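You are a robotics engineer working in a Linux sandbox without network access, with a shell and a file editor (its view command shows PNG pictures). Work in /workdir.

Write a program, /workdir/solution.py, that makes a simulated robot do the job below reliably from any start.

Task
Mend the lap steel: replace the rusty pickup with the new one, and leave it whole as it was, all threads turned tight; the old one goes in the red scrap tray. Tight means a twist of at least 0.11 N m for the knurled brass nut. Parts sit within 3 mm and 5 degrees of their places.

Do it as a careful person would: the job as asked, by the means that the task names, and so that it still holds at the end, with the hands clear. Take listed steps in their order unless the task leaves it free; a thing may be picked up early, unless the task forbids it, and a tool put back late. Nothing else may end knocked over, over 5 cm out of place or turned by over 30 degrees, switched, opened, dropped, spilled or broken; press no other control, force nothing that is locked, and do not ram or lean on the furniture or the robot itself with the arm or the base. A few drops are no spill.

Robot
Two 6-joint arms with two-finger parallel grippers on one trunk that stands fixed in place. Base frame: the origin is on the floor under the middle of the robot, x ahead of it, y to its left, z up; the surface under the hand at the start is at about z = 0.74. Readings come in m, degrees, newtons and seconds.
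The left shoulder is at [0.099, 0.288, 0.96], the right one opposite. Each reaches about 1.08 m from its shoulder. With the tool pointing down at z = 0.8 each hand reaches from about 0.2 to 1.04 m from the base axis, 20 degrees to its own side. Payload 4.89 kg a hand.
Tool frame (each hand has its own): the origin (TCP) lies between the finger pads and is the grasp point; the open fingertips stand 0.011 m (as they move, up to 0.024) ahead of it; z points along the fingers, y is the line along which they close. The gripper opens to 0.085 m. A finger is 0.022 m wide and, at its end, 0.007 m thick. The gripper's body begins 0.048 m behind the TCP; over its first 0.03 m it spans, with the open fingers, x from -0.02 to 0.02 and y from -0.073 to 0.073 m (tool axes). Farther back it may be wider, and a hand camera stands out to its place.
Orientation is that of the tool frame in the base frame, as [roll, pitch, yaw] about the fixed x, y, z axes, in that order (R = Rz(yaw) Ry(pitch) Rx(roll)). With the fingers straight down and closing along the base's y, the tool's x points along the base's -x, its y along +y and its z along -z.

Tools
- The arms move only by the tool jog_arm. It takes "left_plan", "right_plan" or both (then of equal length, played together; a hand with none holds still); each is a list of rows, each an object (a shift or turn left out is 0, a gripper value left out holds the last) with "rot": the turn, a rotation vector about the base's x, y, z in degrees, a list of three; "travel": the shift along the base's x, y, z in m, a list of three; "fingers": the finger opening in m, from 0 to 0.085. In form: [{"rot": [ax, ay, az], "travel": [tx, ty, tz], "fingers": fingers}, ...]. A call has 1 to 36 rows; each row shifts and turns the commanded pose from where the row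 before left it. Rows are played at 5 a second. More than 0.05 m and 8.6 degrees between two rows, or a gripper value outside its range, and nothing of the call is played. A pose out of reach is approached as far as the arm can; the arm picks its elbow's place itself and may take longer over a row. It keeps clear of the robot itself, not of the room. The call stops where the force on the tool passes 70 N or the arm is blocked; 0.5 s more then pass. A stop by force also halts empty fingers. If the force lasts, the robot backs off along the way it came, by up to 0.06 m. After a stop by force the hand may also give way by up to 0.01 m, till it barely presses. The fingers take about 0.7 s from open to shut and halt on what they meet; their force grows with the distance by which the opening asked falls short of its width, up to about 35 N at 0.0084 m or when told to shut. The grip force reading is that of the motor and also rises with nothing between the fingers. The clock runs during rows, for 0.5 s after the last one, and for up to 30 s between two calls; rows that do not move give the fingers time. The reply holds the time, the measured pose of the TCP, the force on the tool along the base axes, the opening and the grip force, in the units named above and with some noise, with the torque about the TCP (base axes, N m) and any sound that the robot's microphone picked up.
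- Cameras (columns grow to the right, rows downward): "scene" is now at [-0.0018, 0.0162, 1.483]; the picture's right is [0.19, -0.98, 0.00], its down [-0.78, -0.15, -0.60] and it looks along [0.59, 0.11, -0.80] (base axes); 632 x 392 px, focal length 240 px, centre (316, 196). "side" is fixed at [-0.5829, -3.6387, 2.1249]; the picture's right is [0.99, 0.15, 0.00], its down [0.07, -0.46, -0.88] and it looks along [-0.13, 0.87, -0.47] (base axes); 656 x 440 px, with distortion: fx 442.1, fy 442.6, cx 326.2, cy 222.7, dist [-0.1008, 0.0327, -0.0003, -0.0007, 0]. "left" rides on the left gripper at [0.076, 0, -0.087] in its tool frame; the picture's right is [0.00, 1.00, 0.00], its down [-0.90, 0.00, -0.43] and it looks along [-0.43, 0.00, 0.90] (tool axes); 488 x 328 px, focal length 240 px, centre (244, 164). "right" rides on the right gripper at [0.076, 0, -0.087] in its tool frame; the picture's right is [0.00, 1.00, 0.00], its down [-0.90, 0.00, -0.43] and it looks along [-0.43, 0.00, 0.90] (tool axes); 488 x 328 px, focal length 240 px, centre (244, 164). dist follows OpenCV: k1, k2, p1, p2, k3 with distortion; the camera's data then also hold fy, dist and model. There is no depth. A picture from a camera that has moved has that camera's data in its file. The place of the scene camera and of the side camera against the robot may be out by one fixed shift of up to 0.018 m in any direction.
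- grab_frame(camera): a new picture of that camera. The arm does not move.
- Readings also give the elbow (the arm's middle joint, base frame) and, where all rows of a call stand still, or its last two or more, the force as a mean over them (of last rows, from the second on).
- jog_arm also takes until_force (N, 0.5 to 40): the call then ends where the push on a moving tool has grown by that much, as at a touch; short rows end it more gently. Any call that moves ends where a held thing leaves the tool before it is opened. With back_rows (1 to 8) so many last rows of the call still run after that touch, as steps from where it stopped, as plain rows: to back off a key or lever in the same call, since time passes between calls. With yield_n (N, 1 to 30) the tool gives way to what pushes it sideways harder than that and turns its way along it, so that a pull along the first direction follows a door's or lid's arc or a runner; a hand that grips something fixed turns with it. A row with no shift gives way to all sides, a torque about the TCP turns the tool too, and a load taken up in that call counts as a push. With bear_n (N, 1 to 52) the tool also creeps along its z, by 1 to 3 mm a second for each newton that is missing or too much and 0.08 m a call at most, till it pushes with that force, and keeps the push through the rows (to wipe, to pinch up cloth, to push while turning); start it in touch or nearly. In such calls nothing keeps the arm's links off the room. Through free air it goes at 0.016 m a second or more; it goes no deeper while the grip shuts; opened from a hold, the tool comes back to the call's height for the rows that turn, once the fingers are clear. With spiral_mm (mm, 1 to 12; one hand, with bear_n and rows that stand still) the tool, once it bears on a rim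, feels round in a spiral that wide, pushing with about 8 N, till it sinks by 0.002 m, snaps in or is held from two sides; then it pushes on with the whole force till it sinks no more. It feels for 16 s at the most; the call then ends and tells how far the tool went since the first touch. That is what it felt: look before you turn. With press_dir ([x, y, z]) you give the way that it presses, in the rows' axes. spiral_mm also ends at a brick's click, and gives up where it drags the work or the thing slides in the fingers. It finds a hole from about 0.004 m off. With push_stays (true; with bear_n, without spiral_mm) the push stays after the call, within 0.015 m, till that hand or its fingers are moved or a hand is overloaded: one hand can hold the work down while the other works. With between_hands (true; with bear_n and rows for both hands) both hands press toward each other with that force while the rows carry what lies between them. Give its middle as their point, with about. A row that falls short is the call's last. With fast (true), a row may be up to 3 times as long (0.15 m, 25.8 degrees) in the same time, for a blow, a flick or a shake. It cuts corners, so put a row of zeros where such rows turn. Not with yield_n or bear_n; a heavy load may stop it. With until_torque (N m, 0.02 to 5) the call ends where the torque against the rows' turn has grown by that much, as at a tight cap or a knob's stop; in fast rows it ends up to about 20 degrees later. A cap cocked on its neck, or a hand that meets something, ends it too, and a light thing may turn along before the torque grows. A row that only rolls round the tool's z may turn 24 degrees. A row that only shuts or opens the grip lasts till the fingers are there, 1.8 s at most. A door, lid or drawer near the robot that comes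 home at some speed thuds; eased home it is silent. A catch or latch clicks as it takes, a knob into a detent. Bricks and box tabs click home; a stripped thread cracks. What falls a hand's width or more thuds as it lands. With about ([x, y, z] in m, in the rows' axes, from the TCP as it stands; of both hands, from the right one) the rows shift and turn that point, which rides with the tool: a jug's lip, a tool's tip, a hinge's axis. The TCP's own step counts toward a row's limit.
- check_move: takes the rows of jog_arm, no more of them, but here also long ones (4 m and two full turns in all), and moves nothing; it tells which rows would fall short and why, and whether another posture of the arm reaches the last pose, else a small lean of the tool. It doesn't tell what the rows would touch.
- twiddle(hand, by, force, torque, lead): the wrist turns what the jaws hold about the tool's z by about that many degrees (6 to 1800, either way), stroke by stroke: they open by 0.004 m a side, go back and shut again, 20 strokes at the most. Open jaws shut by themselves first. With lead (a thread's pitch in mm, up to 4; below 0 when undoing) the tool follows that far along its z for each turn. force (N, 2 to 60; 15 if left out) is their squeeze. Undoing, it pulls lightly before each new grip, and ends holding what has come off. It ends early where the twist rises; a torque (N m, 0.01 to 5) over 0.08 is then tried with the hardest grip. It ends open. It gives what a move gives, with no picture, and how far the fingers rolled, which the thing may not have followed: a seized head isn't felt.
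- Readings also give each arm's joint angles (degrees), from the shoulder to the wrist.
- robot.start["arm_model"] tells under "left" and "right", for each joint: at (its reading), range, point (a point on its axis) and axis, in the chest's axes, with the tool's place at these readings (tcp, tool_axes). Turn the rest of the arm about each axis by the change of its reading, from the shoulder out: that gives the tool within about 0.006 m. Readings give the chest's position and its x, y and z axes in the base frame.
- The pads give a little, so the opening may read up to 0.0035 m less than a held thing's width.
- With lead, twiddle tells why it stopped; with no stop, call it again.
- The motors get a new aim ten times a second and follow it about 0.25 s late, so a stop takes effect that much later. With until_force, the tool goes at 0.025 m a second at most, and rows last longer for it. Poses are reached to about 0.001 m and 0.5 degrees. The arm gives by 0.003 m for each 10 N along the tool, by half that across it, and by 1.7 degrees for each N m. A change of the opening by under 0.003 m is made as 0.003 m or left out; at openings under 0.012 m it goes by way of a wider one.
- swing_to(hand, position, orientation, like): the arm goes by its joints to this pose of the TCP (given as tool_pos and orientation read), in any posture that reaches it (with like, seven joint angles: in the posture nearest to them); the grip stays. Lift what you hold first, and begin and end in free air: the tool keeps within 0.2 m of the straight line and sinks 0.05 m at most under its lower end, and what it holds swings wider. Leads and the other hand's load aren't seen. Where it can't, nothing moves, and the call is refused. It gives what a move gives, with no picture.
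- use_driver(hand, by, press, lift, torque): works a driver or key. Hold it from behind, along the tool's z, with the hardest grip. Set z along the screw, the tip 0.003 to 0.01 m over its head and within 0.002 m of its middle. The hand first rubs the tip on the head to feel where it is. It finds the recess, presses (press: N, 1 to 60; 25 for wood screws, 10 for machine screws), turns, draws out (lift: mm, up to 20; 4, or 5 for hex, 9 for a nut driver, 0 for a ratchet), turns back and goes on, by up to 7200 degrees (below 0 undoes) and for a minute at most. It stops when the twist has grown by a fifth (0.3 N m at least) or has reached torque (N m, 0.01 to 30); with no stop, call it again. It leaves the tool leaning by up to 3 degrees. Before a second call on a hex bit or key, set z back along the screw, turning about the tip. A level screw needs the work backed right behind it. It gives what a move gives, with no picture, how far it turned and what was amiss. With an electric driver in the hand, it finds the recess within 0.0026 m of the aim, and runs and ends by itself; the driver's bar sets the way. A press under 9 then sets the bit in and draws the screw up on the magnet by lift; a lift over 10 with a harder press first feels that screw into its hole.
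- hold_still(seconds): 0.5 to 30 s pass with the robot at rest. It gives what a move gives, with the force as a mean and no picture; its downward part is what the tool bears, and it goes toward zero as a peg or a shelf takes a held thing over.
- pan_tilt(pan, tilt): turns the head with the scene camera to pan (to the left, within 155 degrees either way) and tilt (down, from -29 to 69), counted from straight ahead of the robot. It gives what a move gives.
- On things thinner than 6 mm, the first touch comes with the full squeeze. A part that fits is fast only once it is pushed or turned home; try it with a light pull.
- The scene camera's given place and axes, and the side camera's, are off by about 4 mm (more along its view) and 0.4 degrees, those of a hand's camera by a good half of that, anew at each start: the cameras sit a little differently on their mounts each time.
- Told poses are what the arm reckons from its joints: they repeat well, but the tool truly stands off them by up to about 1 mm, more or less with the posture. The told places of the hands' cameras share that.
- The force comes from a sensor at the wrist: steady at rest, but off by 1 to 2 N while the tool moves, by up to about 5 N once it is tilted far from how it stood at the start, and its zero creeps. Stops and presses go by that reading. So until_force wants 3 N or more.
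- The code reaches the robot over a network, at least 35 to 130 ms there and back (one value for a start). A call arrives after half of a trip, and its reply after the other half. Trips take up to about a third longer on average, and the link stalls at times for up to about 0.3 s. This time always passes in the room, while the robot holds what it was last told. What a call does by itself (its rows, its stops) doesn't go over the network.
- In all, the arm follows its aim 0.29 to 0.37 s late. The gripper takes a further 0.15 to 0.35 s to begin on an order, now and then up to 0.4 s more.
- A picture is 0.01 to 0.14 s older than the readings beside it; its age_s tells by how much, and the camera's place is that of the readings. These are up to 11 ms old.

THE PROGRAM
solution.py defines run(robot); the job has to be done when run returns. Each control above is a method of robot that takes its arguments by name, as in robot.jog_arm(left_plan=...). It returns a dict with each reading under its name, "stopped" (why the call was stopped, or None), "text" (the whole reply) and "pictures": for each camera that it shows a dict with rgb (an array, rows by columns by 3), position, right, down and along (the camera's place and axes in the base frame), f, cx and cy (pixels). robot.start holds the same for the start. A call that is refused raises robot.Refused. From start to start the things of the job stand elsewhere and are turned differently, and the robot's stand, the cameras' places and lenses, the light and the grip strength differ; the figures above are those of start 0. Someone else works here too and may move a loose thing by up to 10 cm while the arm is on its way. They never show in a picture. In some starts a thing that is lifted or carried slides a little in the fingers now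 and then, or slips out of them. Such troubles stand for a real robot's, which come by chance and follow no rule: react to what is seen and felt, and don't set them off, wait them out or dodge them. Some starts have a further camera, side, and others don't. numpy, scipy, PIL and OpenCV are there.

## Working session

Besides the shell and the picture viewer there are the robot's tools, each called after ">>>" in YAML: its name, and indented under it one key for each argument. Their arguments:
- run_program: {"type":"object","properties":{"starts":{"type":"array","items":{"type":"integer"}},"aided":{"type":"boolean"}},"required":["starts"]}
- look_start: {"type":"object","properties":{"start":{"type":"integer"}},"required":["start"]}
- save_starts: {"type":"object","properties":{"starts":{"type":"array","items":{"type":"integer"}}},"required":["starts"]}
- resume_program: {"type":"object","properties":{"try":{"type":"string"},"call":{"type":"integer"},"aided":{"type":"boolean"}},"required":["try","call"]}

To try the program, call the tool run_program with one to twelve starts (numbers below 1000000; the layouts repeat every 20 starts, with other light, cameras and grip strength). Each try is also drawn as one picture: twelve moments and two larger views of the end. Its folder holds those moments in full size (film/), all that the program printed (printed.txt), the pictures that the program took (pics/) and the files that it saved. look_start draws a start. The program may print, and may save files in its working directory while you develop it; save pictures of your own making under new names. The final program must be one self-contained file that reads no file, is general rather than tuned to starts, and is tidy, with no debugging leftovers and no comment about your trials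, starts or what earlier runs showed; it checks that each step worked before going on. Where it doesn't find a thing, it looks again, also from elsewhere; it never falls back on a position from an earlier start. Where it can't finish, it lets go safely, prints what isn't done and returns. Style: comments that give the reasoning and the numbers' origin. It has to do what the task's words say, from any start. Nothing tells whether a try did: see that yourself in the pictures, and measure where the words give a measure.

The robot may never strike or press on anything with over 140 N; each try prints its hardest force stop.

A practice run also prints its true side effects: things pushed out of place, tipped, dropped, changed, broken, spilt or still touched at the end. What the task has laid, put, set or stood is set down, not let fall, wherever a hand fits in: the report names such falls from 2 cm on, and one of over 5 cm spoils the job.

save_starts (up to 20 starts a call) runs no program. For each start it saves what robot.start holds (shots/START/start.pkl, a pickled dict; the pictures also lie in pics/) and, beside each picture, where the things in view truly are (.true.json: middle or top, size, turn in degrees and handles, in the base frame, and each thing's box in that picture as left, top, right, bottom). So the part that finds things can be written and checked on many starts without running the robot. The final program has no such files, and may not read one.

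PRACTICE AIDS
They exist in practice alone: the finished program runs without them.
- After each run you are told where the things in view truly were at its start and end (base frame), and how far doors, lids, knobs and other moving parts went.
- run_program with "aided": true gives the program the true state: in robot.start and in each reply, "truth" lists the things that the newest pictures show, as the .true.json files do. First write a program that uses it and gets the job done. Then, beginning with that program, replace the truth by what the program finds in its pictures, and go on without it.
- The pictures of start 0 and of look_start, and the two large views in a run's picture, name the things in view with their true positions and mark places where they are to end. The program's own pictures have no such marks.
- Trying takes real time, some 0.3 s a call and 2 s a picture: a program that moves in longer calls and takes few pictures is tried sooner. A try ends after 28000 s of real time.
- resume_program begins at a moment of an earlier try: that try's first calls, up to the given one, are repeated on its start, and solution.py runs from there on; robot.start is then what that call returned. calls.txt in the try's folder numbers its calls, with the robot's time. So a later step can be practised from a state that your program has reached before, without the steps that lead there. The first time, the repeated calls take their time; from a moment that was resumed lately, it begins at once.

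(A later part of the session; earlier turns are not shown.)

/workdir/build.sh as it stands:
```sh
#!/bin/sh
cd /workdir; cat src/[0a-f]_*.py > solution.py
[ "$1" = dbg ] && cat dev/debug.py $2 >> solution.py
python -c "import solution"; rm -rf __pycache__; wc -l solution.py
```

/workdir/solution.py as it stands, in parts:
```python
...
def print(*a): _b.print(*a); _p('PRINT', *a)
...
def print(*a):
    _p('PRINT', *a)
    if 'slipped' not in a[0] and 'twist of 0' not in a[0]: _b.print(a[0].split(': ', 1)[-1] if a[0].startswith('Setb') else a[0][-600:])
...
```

>>> run_program:
  starts: [69,71,72,73,74,75,76,77,78,79]
  aided: true

```text
start 69: the program ran to its end; ended at 1386 s after 620 calls; force stops 0; side effects: none; picture: runs/039_start69/film.png
truly, at the start (base frame, m): new pickup middle [0.469, 0.293, 0.751], turned -74.0 degrees; hand rest middle [0.625, 0.05, 0.796], turned -90.0 degrees; knurled brass nut middle [0.567, 0.05, 0.806], turned -90.0 degrees; rusty pickup middle [0.625, 0.05, 0.777], turned -90.0 degrees; scrap top [0.705, 0.275, 0.744], turned -90.0 degrees; red scrap tray middle [0.705, 0.275, 0.754], turned -90.0 degrees; lap steel guitar middle [0.625, -0.161, 0.774], turned -90.0 degrees; leaflet middle [0.882, 0.083, 0.873], turned -92.0 degrees
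truly, at the end (base frame, m): new pickup middle [0.624, 0.054, 0.777], turned -90.0 degrees; hand rest middle [0.624, 0.053, 0.796], turned -90.0 degrees; knurled brass nut middle [0.566, 0.054, 0.806], turned -125.0 degrees; rusty pickup middle [0.707, 0.275, 0.755], turned -93.0 degrees; scrap top [0.705, 0.275, 0.744], turned -90.0 degrees; lap steel guitar middle [0.623, -0.157, 0.774], turned -90.0 degrees; red scrap tray middle [0.705, 0.275, 0.754], turned -90.0 degrees; leaflet middle [0.882, 0.083, 0.873], turned -92.0 degrees; yellow plug middle [0.511, -0.701, 0.746], turned -90.0 degrees; yellow lead middle [0.38, -0.728, 0.743]
the fingers missed the hand rest.
The lap steel is mended, and the rusty pickup lies in the scrap tray.

start 71: the program ran to its end; ended at 1382 s after 637 calls; force stops 0; side effects: none; picture: runs/039_start71/film.png
truly, at the start (base frame, m): new pickup middle [0.509, 0.262, 0.751], turned 118.0 degrees; hand rest middle [0.575, 0.05, 0.796], turned -90.0 degrees; knurled brass nut middle [0.517, 0.05, 0.806], turned -90.0 degrees; rusty pickup middle [0.575, 0.05, 0.777], turned -90.0 degrees; scrap top [0.655, 0.275, 0.744], turned -90.0 degrees; red scrap tray middle [0.655, 0.275, 0.754], turned -90.0 degrees; lap steel guitar middle [0.575, -0.161, 0.774], turned -90.0 degrees; leaflet middle [0.859, 0.035, 0.873], turned -88.0 degrees
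truly, at the end (base frame, m): new pickup middle [0.575, 0.05, 0.777], turned -90.0 degrees; hand rest middle [0.574, 0.05, 0.796], turned -90.0 degrees; knurled brass nut middle [0.516, 0.05, 0.806], turned 162.0 degrees; rusty pickup middle [0.654, 0.277, 0.755], turned -93.0 degrees; scrap top [0.655, 0.275, 0.744], turned -90.0 degrees; lap steel guitar middle [0.575, -0.161, 0.774], turned -90.0 degrees; red scrap tray middle [0.655, 0.275, 0.754], turned -90.0 degrees; leaflet middle [0.859, 0.035, 0.873], turned -88.0 degrees; yellow plug middle [0.461, -0.701, 0.746], turned -90.0 degrees; yellow lead middle [0.33, -0.728, 0.743]; yellow plug middle [0.461, -0.755, 0.746], turned -90.0 degrees
the hand rest is no longer where it was.
the nut slides down over the stud, so it is upside down.
The lap steel is mended, and the rusty pickup lies in the scrap tray.

start 72: the program ran to its end; ended at 942 s after 402 calls; force stops 0; side effects: none; picture: runs/039_start72/film.png
truly, at the start (base frame, m): new pickup middle [0.43, 0.158, 0.751], turned -63.0 degrees; hand rest middle [0.575, 0.05, 0.796], turned -90.0 degrees; knurled brass nut middle [0.517, 0.05, 0.806], turned -90.0 degrees; rusty pickup middle [0.575, 0.05, 0.777], turned -90.0 degrees; scrap top [0.655, 0.275, 0.744], turned -90.0 degrees; lap steel guitar middle [0.575, -0.161, 0.774], turned -90.0 degrees; leaflet middle [0.858, -0.121, 0.873], turned -89.0 degrees; red scrap tray middle [0.655, 0.275, 0.754], turned -90.0 degrees
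truly, at the end (base frame, m): new pickup middle [0.574, 0.05, 0.777], turned -90.0 degrees; hand rest middle [0.574, 0.05, 0.796], turned -90.0 degrees; knurled brass nut middle [0.516, 0.05, 0.806], turned -93.0 degrees; rusty pickup middle [0.654, 0.274, 0.755], turned -93.0 degrees; scrap top [0.655, 0.275, 0.744], turned -90.0 degrees; lap steel guitar middle [0.574, -0.161, 0.774], turned -90.0 degrees; red scrap tray middle [0.655, 0.275, 0.754], turned -90.0 degrees; leaflet middle [0.858, -0.121, 0.873], turned -89.0 degrees; yellow plug middle [0.461, -0.701, 0.746], turned -90.0 degrees; yellow lead middle [0.33, -0.728, 0.743]
The lap steel is mended, and the rusty pickup lies in the scrap tray.

start 73: the program ran to its end; ended at 1030 s after 408 calls; force stops 0; side effects: none; picture: runs/039_start73/film.png
truly, at the start (base frame, m): new pickup middle [0.376, 0.308, 0.751], turned 139.0 degrees; hand rest middle [0.575, 0.15, 0.796], turned -90.0 degrees; knurled brass nut middle [0.517, 0.15, 0.806], turned -90.0 degrees; rusty pickup middle [0.575, 0.15, 0.777], turned -90.0 degrees; scrap top [0.655, 0.375, 0.744], turned -90.0 degrees; lap steel guitar middle [0.575, -0.061, 0.774], turned -90.0 degrees; red scrap tray middle [0.655, 0.375, 0.754], turned -90.0 degrees; leaflet middle [0.848, 0.152, 0.873], turned -91.0 degrees
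truly, at the end (base frame, m): new pickup middle [0.575, 0.154, 0.777], turned 90.0 degrees; hand rest middle [0.575, 0.154, 0.796], turned -91.0 degrees; knurled brass nut middle [0.517, 0.154, 0.806], turned -112.0 degrees; rusty pickup middle [0.655, 0.376, 0.755], turned -94.0 degrees; scrap top [0.655, 0.375, 0.744], turned -90.0 degrees; lap steel guitar middle [0.574, -0.057, 0.774], turned -90.0 degrees; red scrap tray middle [0.655, 0.375, 0.754], turned -90.0 degrees; leaflet middle [0.848, 0.152, 0.873], turned -91.0 degrees; yellow plug middle [0.461, -0.601, 0.746], turned -90.0 degrees; yellow plug middle [0.461, -0.655, 0.746], turned -90.0 degrees; yellow lead middle [0.33, -0.628, 0.743]; red plug middle [0.461, -0.717, 0.746], turned -90.0 degrees
the fingers missed the hand rest.
The lap steel is mended, and the rusty pickup lies in the scrap tray.

start 74: the program ran to its end; ended at 1117 s after 497 calls; force stops 0; side effects: none; picture: runs/039_start74/film.png
truly, at the start (base frame, m): new pickup middle [0.503, 0.232, 0.751], turned -166.0 degrees; hand rest middle [0.575, 0.05, 0.796], turned -90.0 degrees; knurled brass nut middle [0.517, 0.05, 0.806], turned -90.0 degrees; rusty pickup middle [0.575, 0.05, 0.777], turned -90.0 degrees; scrap top [0.655, 0.275, 0.744], turned -90.0 degrees; lap steel guitar middle [0.575, -0.161, 0.774], turned -90.0 degrees; red scrap tray middle [0.655, 0.275, 0.754], turned -90.0 degrees; leaflet middle [0.867, 0.081, 0.873], turned -92.0 degrees
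truly, at the end (base frame, m): new pickup middle [0.574, 0.05, 0.777], turned 90.0 degrees; hand rest middle [0.573, 0.05, 0.796], turned -90.0 degrees; knurled brass nut middle [0.516, 0.05, 0.806], turned -130.0 degrees; rusty pickup middle [0.654, 0.276, 0.755], turned -93.0 degrees; scrap top [0.655, 0.275, 0.744], turned -90.0 degrees; lap steel guitar middle [0.574, -0.161, 0.774], turned -90.0 degrees; red scrap tray middle [0.655, 0.275, 0.754], turned -90.0 degrees; leaflet middle [0.867, 0.081, 0.873], turned -92.0 degrees; yellow plug middle [0.461, -0.701, 0.746], turned -90.0 degrees; yellow lead middle [0.33, -0.728, 0.743]; yellow plug middle [0.461, -0.755, 0.746], turned -90.0 degrees
the hand rest is no longer where it was.
The lap steel is mended, and the rusty pickup lies in the scrap tray.

start 75: the program ran to its end; ended at 961 s after 377 calls; force stops 0; side effects: none; picture: runs/039_start75/film.png
truly, at the start (base frame, m): new pickup middle [0.392, 0.18, 0.751], turned -94.0 degrees; hand rest middle [0.575, 0.05, 0.796], turned -90.0 degrees; knurled brass nut middle [0.517, 0.05, 0.806], turned -90.0 degrees; rusty pickup middle [0.575, 0.05, 0.777], turned -90.0 degrees; scrap top [0.655, 0.275, 0.744], turned -90.0 degrees; lap steel guitar middle [0.575, -0.161, 0.774], turned -90.0 degrees; leaflet middle [0.774, -0.082, 0.873], turned -92.0 degrees; red scrap tray middle [0.655, 0.275, 0.754], turned -90.0 degrees
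truly, at the end (base frame, m): new pickup middle [0.575, 0.05, 0.777], turned 90.0 degrees; hand rest middle [0.574, 0.05, 0.796], turned -91.0 degrees; knurled brass nut middle [0.516, 0.05, 0.806], turned -64.0 degrees; rusty pickup middle [0.655, 0.277, 0.755], turned -93.0 degrees; scrap top [0.655, 0.275, 0.744], turned -90.0 degrees; lap steel guitar middle [0.575, -0.161, 0.774], turned -90.0 degrees; leaflet middle [0.774, -0.082, 0.873], turned -92.0 degrees; red scrap tray middle [0.655, 0.275, 0.754], turned -90.0 degrees; yellow plug middle [0.461, -0.701, 0.746], turned -90.0 degrees; yellow lead middle [0.33, -0.728, 0.743]; yellow plug middle [0.461, -0.755, 0.746], turned -90.0 degrees
The lap steel is mended, and the rusty pickup lies in the scrap tray.

start 76: the program ran to its end; ended at 1223 s after 542 calls; force stops 0; side effects: none; picture: runs/039_start76/film.png
truly, at the start (base frame, m): new pickup middle [0.444, 0.244, 0.751], turned 144.0 degrees; hand rest middle [0.575, 0.05, 0.796], turned -90.0 degrees; knurled brass nut middle [0.517, 0.05, 0.806], turned -90.0 degrees; rusty pickup middle [0.575, 0.05, 0.777], turned -90.0 degrees; scrap top [0.655, 0.275, 0.744], turned -90.0 degrees; lap steel guitar middle [0.575, -0.161, 0.774], turned -90.0 degrees; leaflet middle [0.819, -0.04, 0.873], turned -93.0 degrees; red scrap tray middle [0.655, 0.275, 0.754], turned -90.0 degrees
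truly, at the end (base frame, m): new pickup middle [0.574, 0.05, 0.777], turned 91.0 degrees; hand rest middle [0.574, 0.05, 0.796], turned -90.0 degrees; knurled brass nut middle [0.516, 0.05, 0.806], turned -164.0 degrees; rusty pickup middle [0.657, 0.276, 0.755], turned -93.0 degrees; scrap top [0.656, 0.275, 0.744], turned -90.0 degrees; lap steel guitar middle [0.574, -0.161, 0.774], turned -90.0 degrees; leaflet middle [0.819, -0.04, 0.873], turned -93.0 degrees; red scrap tray middle [0.656, 0.275, 0.754], turned -90.0 degrees; yellow plug middle [0.461, -0.701, 0.746], turned -90.0 degrees; yellow lead middle [0.33, -0.728, 0.743]; yellow plug middle [0.461, -0.755, 0.746], turned -90.0 degrees
the fingers missed the brass nut.
the nut didn't take the thread.
the nut slides down over the stud, so it is upside down.
The lap steel is mended, and the rusty pickup lies in the scrap tray.

start 77: the program ran to its end; ended at 1333 s after 600 calls; force stops 0; side effects: none; picture: runs/039_start77/film.png
truly, at the start (base frame, m): new pickup middle [0.476, 0.273, 0.751], turned -22.0 degrees; hand rest middle [0.575, 0.05, 0.796], turned -90.0 degrees; knurled brass nut middle [0.517, 0.05, 0.806], turned -90.0 degrees; rusty pickup middle [0.575, 0.05, 0.777], turned -90.0 degrees; scrap top [0.655, 0.275, 0.744], turned -90.0 degrees; lap steel guitar middle [0.575, -0.161, 0.774], turned -90.0 degrees; red scrap tray middle [0.655, 0.275, 0.754], turned -90.0 degrees; leaflet middle [0.823, -0.135, 0.873], turned -90.0 degrees
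truly, at the end (base frame, m): new pickup middle [0.574, 0.05, 0.777], turned -90.0 degrees; hand rest middle [0.574, 0.05, 0.796], turned -91.0 degrees; knurled brass nut middle [0.516, 0.05, 0.806], turned -8.0 degrees; rusty pickup middle [0.656, 0.285, 0.755], turned -96.0 degrees; scrap top [0.655, 0.284, 0.744], turned -93.0 degrees; lap steel guitar middle [0.574, -0.161, 0.774], turned -90.0 degrees; red scrap tray middle [0.655, 0.284, 0.754], turned -93.0 degrees; leaflet middle [0.823, -0.135, 0.873], turned -90.0 degrees; yellow plug middle [0.461, -0.701, 0.746], turned -90.0 degrees; yellow lead middle [0.33, -0.728, 0.743]; yellow plug middle [0.461, -0.755, 0.746], turned -90.0 degrees
The lap steel is mended, and the rusty pickup lies in the scrap tray.

start 78: the program ran to its end; ended at 810 s after 324 calls; force stops 0; side effects: none; picture: runs/039_start78/film.png
truly, at the start (base frame, m): new pickup middle [0.547, 0.256, 0.751], turned -62.0 degrees; hand rest middle [0.675, 0.05, 0.796], turned -90.0 degrees; knurled brass nut middle [0.617, 0.05, 0.806], turned -90.0 degrees; rusty pickup middle [0.675, 0.05, 0.777], turned -90.0 degrees; scrap top [0.755, 0.275, 0.744], turned -90.0 degrees; lap steel guitar middle [0.675, -0.161, 0.774], turned -90.0 degrees; red scrap tray middle [0.755, 0.275, 0.754], turned -90.0 degrees; leaflet middle [0.973, -0.125, 0.873], turned -90.0 degrees
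truly, at the end (base frame, m): new pickup middle [0.674, 0.05, 0.777], turned -90.0 degrees; hand rest middle [0.673, 0.05, 0.796], turned -90.0 degrees; knurled brass nut middle [0.616, 0.05, 0.806], turned 124.0 degrees; rusty pickup middle [0.755, 0.275, 0.755], turned -93.0 degrees; scrap top [0.755, 0.275, 0.744], turned -90.0 degrees; lap steel guitar middle [0.674, -0.161, 0.774], turned -90.0 degrees; red scrap tray middle [0.755, 0.275, 0.754], turned -90.0 degrees; leaflet middle [0.973, -0.125, 0.873], turned -90.0 degrees; yellow lead middle [0.43, -0.728, 0.743]; yellow plug middle [0.561, -0.701, 0.746], turned -90.0 degrees
The lap steel is mended, and the rusty pickup lies in the scrap tray.

start 79: the program ran to its end; ended at 768 s after 311 calls; force stops 0; side effects: none; picture: runs/039_start79/film.png
truly, at the start (base frame, m): new pickup middle [0.32, 0.037, 0.751], turned 61.0 degrees; hand rest middle [0.575, 0.1, 0.796], turned -90.0 degrees; knurled brass nut middle [0.517, 0.1, 0.806], turned -90.0 degrees; rusty pickup middle [0.575, 0.1, 0.777], turned -90.0 degrees; scrap top [0.655, 0.325, 0.744], turned -90.0 degrees; lap steel guitar middle [0.575, -0.111, 0.774], turned -90.0 degrees; red scrap tray middle [0.655, 0.325, 0.754], turned -90.0 degrees; leaflet middle [0.867, 0.021, 0.873], turned -93.0 degrees
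truly, at the end (base frame, m): new pickup middle [0.574, 0.1, 0.777], turned 90.0 degrees; hand rest middle [0.573, 0.1, 0.796], turned -90.0 degrees; knurled brass nut middle [0.516, 0.1, 0.806], turned -121.0 degrees; rusty pickup middle [0.657, 0.325, 0.755], turned -90.0 degrees; scrap top [0.655, 0.325, 0.744], turned -90.0 degrees; lap steel guitar middle [0.574, -0.111, 0.774], turned -90.0 degrees; red scrap tray middle [0.655, 0.325, 0.754], turned -90.0 degrees; leaflet middle [0.867, 0.021, 0.873], turned -93.0 degrees; yellow plug middle [0.461, -0.651, 0.746], turned -90.0 degrees; yellow lead middle [0.33, -0.678, 0.743]; yellow plug middle [0.461, -0.705, 0.746], turned -90.0 degrees
The lap steel is mended, and the rusty pickup lies in the scrap tray.
```

```bash
cd /workdir; python dev/tort.py 039 | grep -E '^==|\[' | sed -E 's/\([0-9]+° q[0-9.]+( @[-0-9,]+)?\) ?//g' | cut -c1-260
```

```text
== 039_start69 lay_out 
  #332 DROP hand (157° q0.62 @-92,-5,40 !!#342 true 56° err [262.3, 4.6, -34.4]) (104° q0.62 @-92,-5,40 !!#348 true 56° err [250.3, 40.9, -26.5]) lay_out 
  #363 DROP hand lay_out turn_over [#406 the fingers missed the hand rest.] lay_out turn_over hand_over 
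  #549 DROP brass [#605  0.28 N m.] [#618 OK]
== 039_start71 
  #88 DROP brass (2° q1.00 @-153,-99,4 !!#98 true 180° err [0.9, -1.3, 1.1]) (3° q0.98 @-176,-100,4 !!#117 true 180° err [1.0, -1.2, 0.9]) 
  #192 DROP hand lay_out [#231 the hand rest is no longer where it was.] 
  #365 DROP new lay_out [#475 the nut slides down over the stud, so it is upsi] lay_out turn_over lay_out lay_out [#622  0.27 N m.] [#635 OK]
== 039_start72 
  #274 DROP new [#387  0.30 N m.] [#400 OK]
== 039_start73 
  #100 DROP hand [#118 the fingers missed the hand rest.] lay_out turn_over hand_over 
  #231 DROP rusty drag_clear [#393  0.28 N m.] [#406 OK]
== 039_start74 
  #109 DROP hand lay_out lay_out [#201 the hand rest is no longer where it was.] 
  #424 DROP brass [#482  0.24 N m.] [#495 OK]
== 039_start75 
  #165 DROP new (68° q0.67 @-182,38,11 !!#175 true 180° err [292.9, -40.9, 15.0]) (81° q0.60 @-182,38,11 !!#181 true 180° err [296.4, -62.2, 5.6]) lay_out 
  #204 DROP new turn_over lay_out [#362  0.24 N m.] [#375 OK]
== 039_start76 
  #237 DROP new [#310 the fingers missed the brass nut.] 
  #331 DROP brass (5° q0.93 @-56,-37,41 !!#341 true 180° err [-0.4, -0.2, -0.3]) lay_out 
  #348 DROP brass (4° q0.92 @-56,-38,41 !!#358 true 180° err [0.2, 0.9, 0.0]) lay_out (2° q0.99 @-180,-101,5 !!#382 true 180° err [-0.3, 0.3, 0.1]) [#402 the nut didn't take the thread.] [#415 the nut slides down over the stud, so it is upsi] lay_out turn_over
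== 039_start77 
  #467 DROP new [#585  0.28 N m.] [#598 OK]
== 039_start78 
  #228 DROP brass lay_out [#309  0.23 N m.] [#322 OK]
== 039_start79 
  #199 DROP hand [#296  0.31 N m.] [#309 OK]
```

```bash
cd /workdir && ./build.sh && wc -l solution.py && python -m pyflakes solution.py 2>&1 | head; grep -n -i -E "truth|debug|open\(|imwrite|\.save|pickle|trial|earlier run|start [0-9]" solution.py | head -30
```

```text
1467 solution.py
1467 solution.py
python3.13: No module named pyflakes
```

```bash
cd /workdir && sed -n 1,120p solution.py
```

```text
"""Mend the lap steel: swap its rusty pickup for the new one.

The pickup lies in a pocket under a hand rest. The rest sits on two posts and is held by one
knurled nut. So nut and rest come off and wait on the table, the pickups are swapped, and rest
and nut go back on. The left hand does the work; the right only helps to turn a fallen rest over.

The head camera only tells roughly where to go. Each pose that is acted on comes from fitting
the thing's edges to a fresh picture of the hand camera, and each part is let down by touch.
"""
from contextlib import suppress
from copy import copy
from dataclasses import dataclass
from itertools import product, repeat

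import cv2
import numpy as np
from numpy.linalg import inv, norm
from scipy.ndimage import grey_dilation
from scipy.spatial.transform import Rotation

MM = 0.001
WIDE = 0.085    # the gripper's full opening


# ---------------------------------------------------------------------------
# Poses (4 x 4 matrices; m and degrees)
# ---------------------------------------------------------------------------

def frame(position=(0, 0, 0), roll=0.0, pitch=0.0, yaw=0.0):
    pose = np.eye(4)
    pose[:3, :3] = Rotation.from_euler("xyz", [roll, pitch, yaw], degrees=True).as_matrix()
    pose[:3, 3] = position
    return pose


def hand_down(position, yaw=0.0, lean=0.0, roll=0.0):
    """A tool pose with the fingers down. At yaw 0 the camera is on the robot's side; a lean raises it."""
    return frame(position, roll, lean, yaw) @ frame(roll=180, yaw=180)


def fingertip_reach(opening):
    """How far the fingertips stand ahead of the TCP; they swing forward as they shut."""
    return np.interp(opening, [0.02, 0.034, 0.045, 0.06, 0.085], [0.0244, 0.0232, 0.0219, 0.0191, 0.0112])


def tips_at(place, yaw, lean, opening):
    """The tool pose that has the middle between the fingertips at a place."""
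    return hand_down(place, yaw, lean) @ frame((0, 0, -fingertip_reach(opening)))


def nudged(pose, change):
    """The pose shifted (mm) and turned (degrees) along its own six axes."""
    return pose @ frame(np.multiply(change[:3], MM), *change[3:])


def raised(pose, height):
    return frame((0, 0, height)) @ pose


def apply(pose, points):
    return np.asarray(points) @ pose[:3, :3].T + pose[:3, 3]


def place_of(pose):
    return pose[:3, 3].copy()


def yaw_of(pose):
    """The heading of the y axis, so that it also serves for a hand that points down."""
    return np.degrees(np.arctan2(-pose[0, 1], pose[1, 1]))


def heading_of(pose):
    """The heading of the x axis: that of a long part, however it has rolled."""
    return np.degrees(np.arctan2(pose[1, 0], pose[0, 0]))


def tilt_of(pose):
    return np.degrees(np.arccos(np.clip(pose[2, 2], -1, 1)))


def turn_between(start, goal):
    return Rotation.from_matrix(goal[:3, :3] @ start[:3, :3].T).as_rotvec(degrees=True)


def wrapped(angle, period=360):
    return (angle + period / 2) % period - period / 2


# ---------------------------------------------------------------------------
# What the things look like
# ---------------------------------------------------------------------------
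# A shape is a table of points on its edges. Beside its place, each row holds the edge's
# direction, the way out of the face that it bounds, whether that face is the brighter side (1),
# the darker (-1) or either (0), and the normals of the two faces that meet in it. An edge
# counts where just one of them is turned to the camera; a mark on a face has only that one.
POINT, ALONG, OUT, FACE, OTHER_FACE = (slice(k, k + 3) for k in range(0, 15, 3))
BRIGHT = 15
UP, DOWN = np.array([0, 0, 1]), np.array([0, 0, -1])


def edge_rows(points_mm, along, out, bright, face, other_face):
    rows = np.zeros((len(points_mm), 16))
    rows[:, POINT], rows[:, ALONG], rows[:, OUT] = points_mm * MM, along, out
    rows[:, BRIGHT], rows[:, FACE], rows[:, OTHER_FACE] = bright, face, other_face
    return rows


def line(start, end, out, count, bright=0, face=UP, other_face=0):
    way = np.subtract(end, start)
    share = (np.arange(count)[:, None] + 0.5) / count
    return edge_rows(start + share * way, way / norm(way), out, bright, face, other_face)


def circle(middle, radius, count, bright=0, face=UP, rim=False):
    angle = (np.arange(count) + 0.5) * 2 * np.pi / count
    out = np.c_[np.cos(angle), np.sin(angle), np.zeros(count)]
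    return edge_rows(middle + radius * out, np.cross(UP, out), out, bright, face, out * rim)
```

```bash
cd /workdir && python - <<'E'
import ast,re
src=open('solution.py').read()
t=ast.parse(src)
names=set()
for n in ast.walk(t):
    if isinstance(n,(ast.FunctionDef,ast.ClassDef)): names.add(n.name)
for n in t.body:
    if isinstance(n,ast.Assign):
        for x in ast.walk(n):
            if isinstance(x,ast.Name) and isinstance(x.ctx,ast.Store): names.add(x.id)
    if isinstance(n,(ast.Import,ast.ImportFrom)):
        for a in n.names: names.add(a.asname or a.name)
for n in sorted(names):
    if len(re.findall(r'\b'+n+r'\b',src))<2: print('unused',n)
print(max(len(l) for l in src.splitlines()))
E
md5sum solution.py; cp solution.py /workdir/dev/final_candidate.py; tail -60 solution.py
```

```text
unused __post_init__
120
6407b3040af18e49f88c985a00ec4406  solution.py
    # ----- the steps

    def bring(self, part, put_down):
        if part in self.mounted:
            self.watch_guitar()
        if part in self.astray or not self.held:
            self.pick(part)
        put_down(part)

    def inspect(self):
        if not self.is_scrapped(OLD):
            self.bring(OLD, self.scrap)
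        for part in (REST, NUT):
            if not self.is_seated(part):
                raise Setback(f"the {part.name} doesn't show in its place")

    def steps(self):
        return [("find the lap steel, the new pickup and the tray", self.take_stock),
                ("take the nut off", lambda: self.bring(NUT, self.park)),
                ("take the hand rest off", lambda: self.bring(REST, self.park)),
                ("put the rusty pickup in the scrap tray", lambda: self.bring(OLD, self.scrap)),
                ("fit the new pickup", lambda: self.bring(NEW, self.seat)),
                ("put the hand rest back", lambda: self.bring(REST, self.seat)),
                ("run the nut down", lambda: self.bring(NUT, self.screw_on)),
                ("tighten the nut", self.tighten),
                ("check the whole", self.inspect)]

    def attempt(self, name, step):
        for _ in range(TRIES):
            try:
                return step()
            except (Setback, self.robot.Refused) as trouble:
                print(f"Setback in '{name}': {trouble}.")
        raise GiveUp(f"{TRIES} tries came to nothing")

    def withdraw(self):
        """Set down what is still held, on bare table if there is any, and lift the hand clear."""
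        with suppress(Setback, self.robot.Refused):
            if self.held:
                self.park(self.held)
        with suppress(Setback, self.robot.Refused):
            if self.held:
                self.arm.touch_down(self.arm.pose[2, 3] - self.table)
                self.release(self.arm.pose @ self.grip)
            self.arm.grip(min(self.arm.opening + 0.012, WIDE))
            self.rise(SURVEY)


def run(robot):
    job = Job(robot)
    to_do = job.steps()
    try:
        while to_do:
            job.attempt(*to_do[0])
            to_do.pop(0)
        print("The lap steel is mended, and the rusty pickup lies in the scrap tray.")
    except GiveUp as reason:
        print(f"Stopped: {reason}. Not done: {'; '.join(name for name, _ in to_do)}.")
    finally:
        job.withdraw()
```

>>> run_program:
  starts: [80,81,82,83,84,85,86,87,88,89]

```text
start 80: the program ran to its end; ended at 663 s after 254 calls; force stops 0; side effects: none; picture: runs/040_start80/film.png
truly, at the start (base frame, m): new pickup middle [0.399, 0.273, 0.751], turned 42.0 degrees; hand rest middle [0.575, 0.05, 0.796], turned -90.0 degrees; knurled brass nut middle [0.517, 0.05, 0.806], turned -90.0 degrees; rusty pickup middle [0.575, 0.05, 0.777], turned -90.0 degrees; scrap top [0.655, 0.275, 0.744], turned -90.0 degrees; lap steel guitar middle [0.575, -0.161, 0.774], turned -90.0 degrees; leaflet middle [0.805, -0.073, 0.873], turned -82.0 degrees; red scrap tray middle [0.655, 0.275, 0.754], turned -90.0 degrees
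truly, at the end (base frame, m): new pickup middle [0.573, 0.05, 0.777], turned 90.0 degrees; hand rest middle [0.573, 0.05, 0.796], turned -90.0 degrees; knurled brass nut middle [0.515, 0.05, 0.806], turned -117.0 degrees; rusty pickup middle [0.655, 0.276, 0.755], turned -93.0 degrees; scrap top [0.655, 0.275, 0.744], turned -90.0 degrees; lap steel guitar middle [0.574, -0.161, 0.774], turned -90.0 degrees; leaflet middle [0.805, -0.073, 0.873], turned -82.0 degrees; red scrap tray middle [0.655, 0.275, 0.754], turned -90.0 degrees; yellow plug middle [0.461, -0.701, 0.746], turned -90.0 degrees; yellow lead middle [0.33, -0.728, 0.743]; yellow plug middle [0.461, -0.755, 0.746], turned -90.0 degrees
The nut took a twist of 0.24 N m.
The lap steel is mended, and the rusty pickup lies in the scrap tray.

start 81: the program ran to its end; ended at 709 s after 258 calls; force stops 0; side effects: none; picture: runs/040_start81/film.png
truly, at the start (base frame, m): new pickup middle [0.359, -0.031, 0.751], turned 55.0 degrees; hand rest middle [0.575, 0.05, 0.796], turned -90.0 degrees; knurled brass nut middle [0.517, 0.05, 0.806], turned -90.0 degrees; rusty pickup middle [0.575, 0.05, 0.777], turned -90.0 degrees; scrap top [0.655, 0.275, 0.744], turned -90.0 degrees; lap steel guitar middle [0.575, -0.161, 0.774], turned -90.0 degrees; leaflet middle [0.819, -0.086, 0.873], turned -105.0 degrees; red scrap tray middle [0.655, 0.275, 0.754], turned -90.0 degrees
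truly, at the end (base frame, m): new pickup middle [0.574, 0.05, 0.777], turned 90.0 degrees; hand rest middle [0.574, 0.05, 0.796], turned -90.0 degrees; knurled brass nut middle [0.516, 0.05, 0.806], turned -99.0 degrees; rusty pickup middle [0.655, 0.275, 0.755], turned -93.0 degrees; scrap top [0.655, 0.275, 0.744], turned -90.0 degrees; lap steel guitar middle [0.575, -0.161, 0.774], turned -90.0 degrees; red scrap tray middle [0.655, 0.275, 0.754], turned -90.0 degrees; leaflet middle [0.819, -0.086, 0.873], turned -105.0 degrees; yellow plug middle [0.461, -0.701, 0.746], turned -90.0 degrees; yellow lead middle [0.33, -0.728, 0.743]
Setback in 'take the hand rest off': the hand rest slipped out of the fingers.
The nut took a twist of 0.27 N m.
The lap steel is mended, and the rusty pickup lies in the scrap tray.

start 82: the program ran to its end; ended at 654 s after 259 calls; force stops 0; side effects: none; picture: runs/040_start82/film.png
truly, at the start (base frame, m): new pickup middle [0.463, 0.233, 0.751], turned -166.0 degrees; hand rest middle [0.625, 0.05, 0.796], turned -90.0 degrees; knurled brass nut middle [0.567, 0.05, 0.806], turned -90.0 degrees; rusty pickup middle [0.625, 0.05, 0.777], turned -90.0 degrees; scrap top [0.705, 0.275, 0.744], turned -90.0 degrees; lap steel guitar middle [0.625, -0.161, 0.774], turned -90.0 degrees; leaflet middle [0.886, -0.05, 0.873], turned -84.0 degrees; red scrap tray middle [0.705, 0.275, 0.754], turned -90.0 degrees
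truly, at the end (base frame, m): new pickup middle [0.624, 0.05, 0.777], turned -90.0 degrees; hand rest middle [0.624, 0.05, 0.796], turned -90.0 degrees; knurled brass nut middle [0.566, 0.05, 0.806], turned -119.0 degrees; rusty pickup middle [0.705, 0.276, 0.755], turned -93.0 degrees; scrap top [0.705, 0.275, 0.744], turned -90.0 degrees; lap steel guitar middle [0.625, -0.161, 0.774], turned -90.0 degrees; red scrap tray middle [0.705, 0.275, 0.754], turned -90.0 degrees; leaflet middle [0.886, -0.05, 0.873], turned -84.0 degrees; yellow plug middle [0.511, -0.701, 0.746], turned -90.0 degrees; yellow lead middle [0.38, -0.728, 0.743]
The nut took a twist of 0.18 N m.
The lap steel is mended, and the rusty pickup lies in the scrap tray.

start 83: the program ran to its end; ended at 884 s after 356 calls; force stops 0; side effects: none; picture: runs/040_start83/film.png
truly, at the start (base frame, m): new pickup middle [0.524, 0.294, 0.751], turned -155.0 degrees; hand rest middle [0.675, 0.05, 0.796], turned -90.0 degrees; knurled brass nut middle [0.617, 0.05, 0.806], turned -90.0 degrees; rusty pickup middle [0.675, 0.05, 0.777], turned -90.0 degrees; scrap top [0.755, 0.275, 0.744], turned -90.0 degrees; lap steel guitar middle [0.675, -0.161, 0.774], turned -90.0 degrees; red scrap tray middle [0.755, 0.275, 0.754], turned -90.0 degrees; leaflet middle [0.936, -0.064, 0.873], turned -83.0 degrees
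truly, at the end (base frame, m): new pickup middle [0.674, 0.05, 0.777], turned -90.0 degrees; hand rest middle [0.673, 0.05, 0.796], turned -90.0 degrees; knurled brass nut middle [0.615, 0.05, 0.806], turned 159.0 degrees; rusty pickup middle [0.755, 0.276, 0.755], turned -94.0 degrees; scrap top [0.755, 0.275, 0.744], turned -90.0 degrees; lap steel guitar middle [0.674, -0.161, 0.774], turned -90.0 degrees; red scrap tray middle [0.755, 0.275, 0.754], turned -90.0 degrees; leaflet middle [0.936, -0.064, 0.873], turned -83.0 degrees; yellow lead middle [0.43, -0.728, 0.743]; yellow plug middle [0.561, -0.701, 0.746], turned -90.0 degrees
Setback in 'run the nut down': the brass nut slipped out of the fingers.
Setback in 'run the nut down': the nut slides down over the stud, so it is upside down.
Setback in 'run the nut down': the brass nut slipped out of the fingers.
The nut took a twist of 0.27 N m.
The lap steel is mended, and the rusty pickup lies in the scrap tray.

start 84: the program ran to its end; ended at 639 s after 244 calls; force stops 0; side effects: none; picture: runs/040_start84/film.png
truly, at the start (base frame, m): new pickup middle [0.511, 0.177, 0.751], turned -16.0 degrees; hand rest middle [0.675, 0.1, 0.796], turned -90.0 degrees; knurled brass nut middle [0.617, 0.1, 0.806], turned -90.0 degrees; rusty pickup middle [0.675, 0.1, 0.777], turned -90.0 degrees; scrap top [0.755, 0.325, 0.744], turned -90.0 degrees; lap steel guitar middle [0.675, -0.111, 0.774], turned -90.0 degrees; red scrap tray middle [0.755, 0.325, 0.754], turned -90.0 degrees; leaflet middle [0.963, -0.072, 0.873], turned -93.0 degrees
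truly, at the end (base frame, m): new pickup middle [0.674, 0.1, 0.777], turned -90.0 degrees; hand rest middle [0.674, 0.1, 0.796], turned -90.0 degrees; knurled brass nut middle [0.616, 0.1, 0.806], turned -110.0 degrees; rusty pickup middle [0.754, 0.325, 0.755], turned -90.0 degrees; scrap top [0.755, 0.325, 0.744], turned -90.0 degrees; lap steel guitar middle [0.674, -0.111, 0.774], turned -90.0 degrees; red scrap tray middle [0.755, 0.325, 0.754], turned -90.0 degrees; leaflet middle [0.963, -0.072, 0.873], turned -93.0 degrees; yellow lead middle [0.43, -0.678, 0.743]; yellow plug middle [0.561, -0.651, 0.746], turned -90.0 degrees; yellow plug middle [0.561, -0.705, 0.746], turned -90.0 degrees
The nut took a twist of 0.23 N m.
The lap steel is mended, and the rusty pickup lies in the scrap tray.

start 85: the program ran to its end; ended at 666 s after 233 calls; force stops 0; side effects: none; picture: runs/040_start85/film.png
truly, at the start (base frame, m): new pickup middle [0.356, -0.004, 0.751], turned -167.0 degrees; hand rest middle [0.575, 0.05, 0.796], turned -90.0 degrees; knurled brass nut middle [0.517, 0.05, 0.806], turned -90.0 degrees; rusty pickup middle [0.575, 0.05, 0.777], turned -90.0 degrees; scrap top [0.655, 0.275, 0.744], turned -90.0 degrees; lap steel guitar middle [0.575, -0.161, 0.774], turned -90.0 degrees; red scrap tray middle [0.655, 0.275, 0.754], turned -90.0 degrees; leaflet middle [0.833, -0.12, 0.873], turned -98.0 degrees
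truly, at the end (base frame, m): new pickup middle [0.574, 0.05, 0.777], turned -90.0 degrees; hand rest middle [0.574, 0.05, 0.796], turned -90.0 degrees; knurled brass nut middle [0.516, 0.05, 0.806], turned -128.0 degrees; rusty pickup middle [0.655, 0.276, 0.755], turned -93.0 degrees; scrap top [0.655, 0.275, 0.744], turned -90.0 degrees; lap steel guitar middle [0.574, -0.161, 0.774], turned -90.0 degrees; red scrap tray middle [0.655, 0.275, 0.754], turned -90.0 degrees; leaflet middle [0.833, -0.12, 0.873], turned -98.0 degrees; yellow plug middle [0.461, -0.701, 0.746], turned -90.0 degrees; yellow lead middle [0.33, -0.728, 0.743]; yellow plug middle [0.461, -0.755, 0.746], turned -90.0 degrees
The nut took a twist of 0.22 N m.
The lap steel is mended, and the rusty pickup lies in the scrap tray.

start 86: the program ran to its end; ended at 706 s after 275 calls; force stops 0; side effects: none; picture: runs/040_start86/film.png
truly, at the start (base frame, m): new pickup middle [0.524, -0.013, 0.751], turned 27.0 degrees; hand rest middle [0.675, 0.05, 0.796], turned -90.0 degrees; knurled brass nut middle [0.617, 0.05, 0.806], turned -90.0 degrees; rusty pickup middle [0.675, 0.05, 0.777], turned -90.0 degrees; scrap top [0.643, 0.328, 0.744], turned -48.0 degrees; red scrap tray middle [0.643, 0.328, 0.754], turned -48.0 degrees; lap steel guitar middle [0.675, -0.161, 0.774], turned -90.0 degrees
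truly, at the end (base frame, m): new pickup middle [0.674, 0.05, 0.777], turned 90.0 degrees; hand rest middle [0.673, 0.05, 0.796], turned -90.0 degrees; knurled brass nut middle [0.616, 0.05, 0.806], turned -112.0 degrees; rusty pickup middle [0.64, 0.328, 0.755], turned -48.0 degrees; scrap top [0.643, 0.328, 0.744], turned -48.0 degrees; lap steel guitar middle [0.674, -0.161, 0.774], turned -90.0 degrees; red scrap tray middle [0.643, 0.328, 0.754], turned -48.0 degrees; leaflet middle [0.96, 0.104, 0.873], turned -90.0 degrees; yellow lead middle [0.43, -0.728, 0.743]; yellow plug middle [0.561, -0.701, 0.746], turned -90.0 degrees
Setback in 'fit the new pickup': the new pickup is no longer where it was.
The nut took a twist of 0.21 N m.
The lap steel is mended, and the rusty pickup lies in the scrap tray.

start 87: the program ran to its end; ended at 693 s after 268 calls; force stops 0; side effects: none; picture: runs/040_start87/film.png
truly, at the start (base frame, m): new pickup middle [0.449, 0.067, 0.751], turned 89.0 degrees; hand rest middle [0.675, 0.05, 0.796], turned -90.0 degrees; knurled brass nut middle [0.617, 0.05, 0.806], turned -90.0 degrees; rusty pickup middle [0.675, 0.05, 0.777], turned -90.0 degrees; scrap top [0.755, 0.275, 0.744], turned -90.0 degrees; red scrap tray middle [0.755, 0.275, 0.754], turned -90.0 degrees; lap steel guitar middle [0.675, -0.161, 0.774], turned -90.0 degrees
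truly, at the end (base frame, m): new pickup middle [0.674, 0.05, 0.777], turned 90.0 degrees; hand rest middle [0.675, 0.05, 0.796], turned -90.0 degrees; knurled brass nut middle [0.616, 0.05, 0.806], turned -110.0 degrees; rusty pickup middle [0.754, 0.275, 0.755], turned -93.0 degrees; scrap top [0.755, 0.275, 0.744], turned -90.0 degrees; lap steel guitar middle [0.674, -0.161, 0.774], turned -90.0 degrees; red scrap tray middle [0.755, 0.275, 0.754], turned -90.0 degrees; leaflet middle [0.898, -0.128, 0.873], turned -90.0 degrees; yellow lead middle [0.43, -0.728, 0.743]; yellow plug middle [0.561, -0.701, 0.746], turned -90.0 degrees
Setback in 'fit the new pickup': the new pickup is no longer where it was.
The nut took a twist of 0.22 N m.
The lap steel is mended, and the rusty pickup lies in the scrap tray.

start 88: the program ran to its end; ended at 646 s after 236 calls; force stops 0; side effects: none; picture: runs/040_start88/film.png
truly, at the start (base frame, m): new pickup middle [0.423, 0.121, 0.751], turned -110.0 degrees; hand rest middle [0.575, 0.05, 0.796], turned -90.0 degrees; knurled brass nut middle [0.517, 0.05, 0.806], turned -90.0 degrees; rusty pickup middle [0.575, 0.05, 0.777], turned -90.0 degrees; scrap top [0.655, 0.275, 0.744], turned -90.0 degrees; lap steel guitar middle [0.575, -0.161, 0.774], turned -90.0 degrees; leaflet middle [0.856, 0.008, 0.873], turned -88.0 degrees; red scrap tray middle [0.655, 0.275, 0.754], turned -90.0 degrees
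truly, at the end (base frame, m): new pickup middle [0.574, 0.05, 0.777], turned -90.0 degrees; hand rest middle [0.574, 0.05, 0.796], turned -90.0 degrees; knurled brass nut middle [0.516, 0.05, 0.806], turned -111.0 degrees; rusty pickup middle [0.655, 0.275, 0.755], turned -93.0 degrees; scrap top [0.655, 0.275, 0.744], turned -90.0 degrees; lap steel guitar middle [0.574, -0.161, 0.774], turned -90.0 degrees; red scrap tray middle [0.655, 0.275, 0.754], turned -90.0 degrees; leaflet middle [0.856, 0.008, 0.873], turned -88.0 degrees; yellow plug middle [0.461, -0.701, 0.746], turned -90.0 degrees; yellow lead middle [0.33, -0.728, 0.743]; yellow plug middle [0.461, -0.755, 0.746], turned -90.0 degrees
The nut took a twist of 0.28 N m.
The lap steel is mended, and the rusty pickup lies in the scrap tray.

start 89: the program ran to its end; ended at 636 s after 239 calls; force stops 0; side effects: none; picture: runs/040_start89/film.png
truly, at the start (base frame, m): new pickup middle [0.469, 0.293, 0.751], turned -74.0 degrees; hand rest middle [0.625, 0.05, 0.796], turned -90.0 degrees; knurled brass nut middle [0.567, 0.05, 0.806], turned -90.0 degrees; rusty pickup middle [0.625, 0.05, 0.777], turned -90.0 degrees; scrap top [0.705, 0.275, 0.744], turned -90.0 degrees; lap steel guitar middle [0.625, -0.161, 0.774], turned -90.0 degrees; red scrap tray middle [0.705, 0.275, 0.754], turned -90.0 degrees; leaflet middle [0.882, 0.083, 0.873], turned -92.0 degrees
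truly, at the end (base frame, m): new pickup middle [0.623, 0.05, 0.777], turned -90.0 degrees; hand rest middle [0.624, 0.05, 0.796], turned -90.0 degrees; knurled brass nut middle [0.566, 0.05, 0.806], turned -111.0 degrees; rusty pickup middle [0.705, 0.276, 0.755], turned -94.0 degrees; scrap top [0.705, 0.275, 0.744], turned -90.0 degrees; lap steel guitar middle [0.624, -0.16, 0.774], turned -90.0 degrees; leaflet middle [0.882, 0.083, 0.873], turned -92.0 degrees; red scrap tray middle [0.705, 0.275, 0.754], turned -90.0 degrees; yellow plug middle [0.511, -0.701, 0.746], turned -90.0 degrees; yellow lead middle [0.38, -0.728, 0.743]
The nut took a twist of 0.27 N m.
The lap steel is mended, and the rusty pickup lies in the scrap tray.
```

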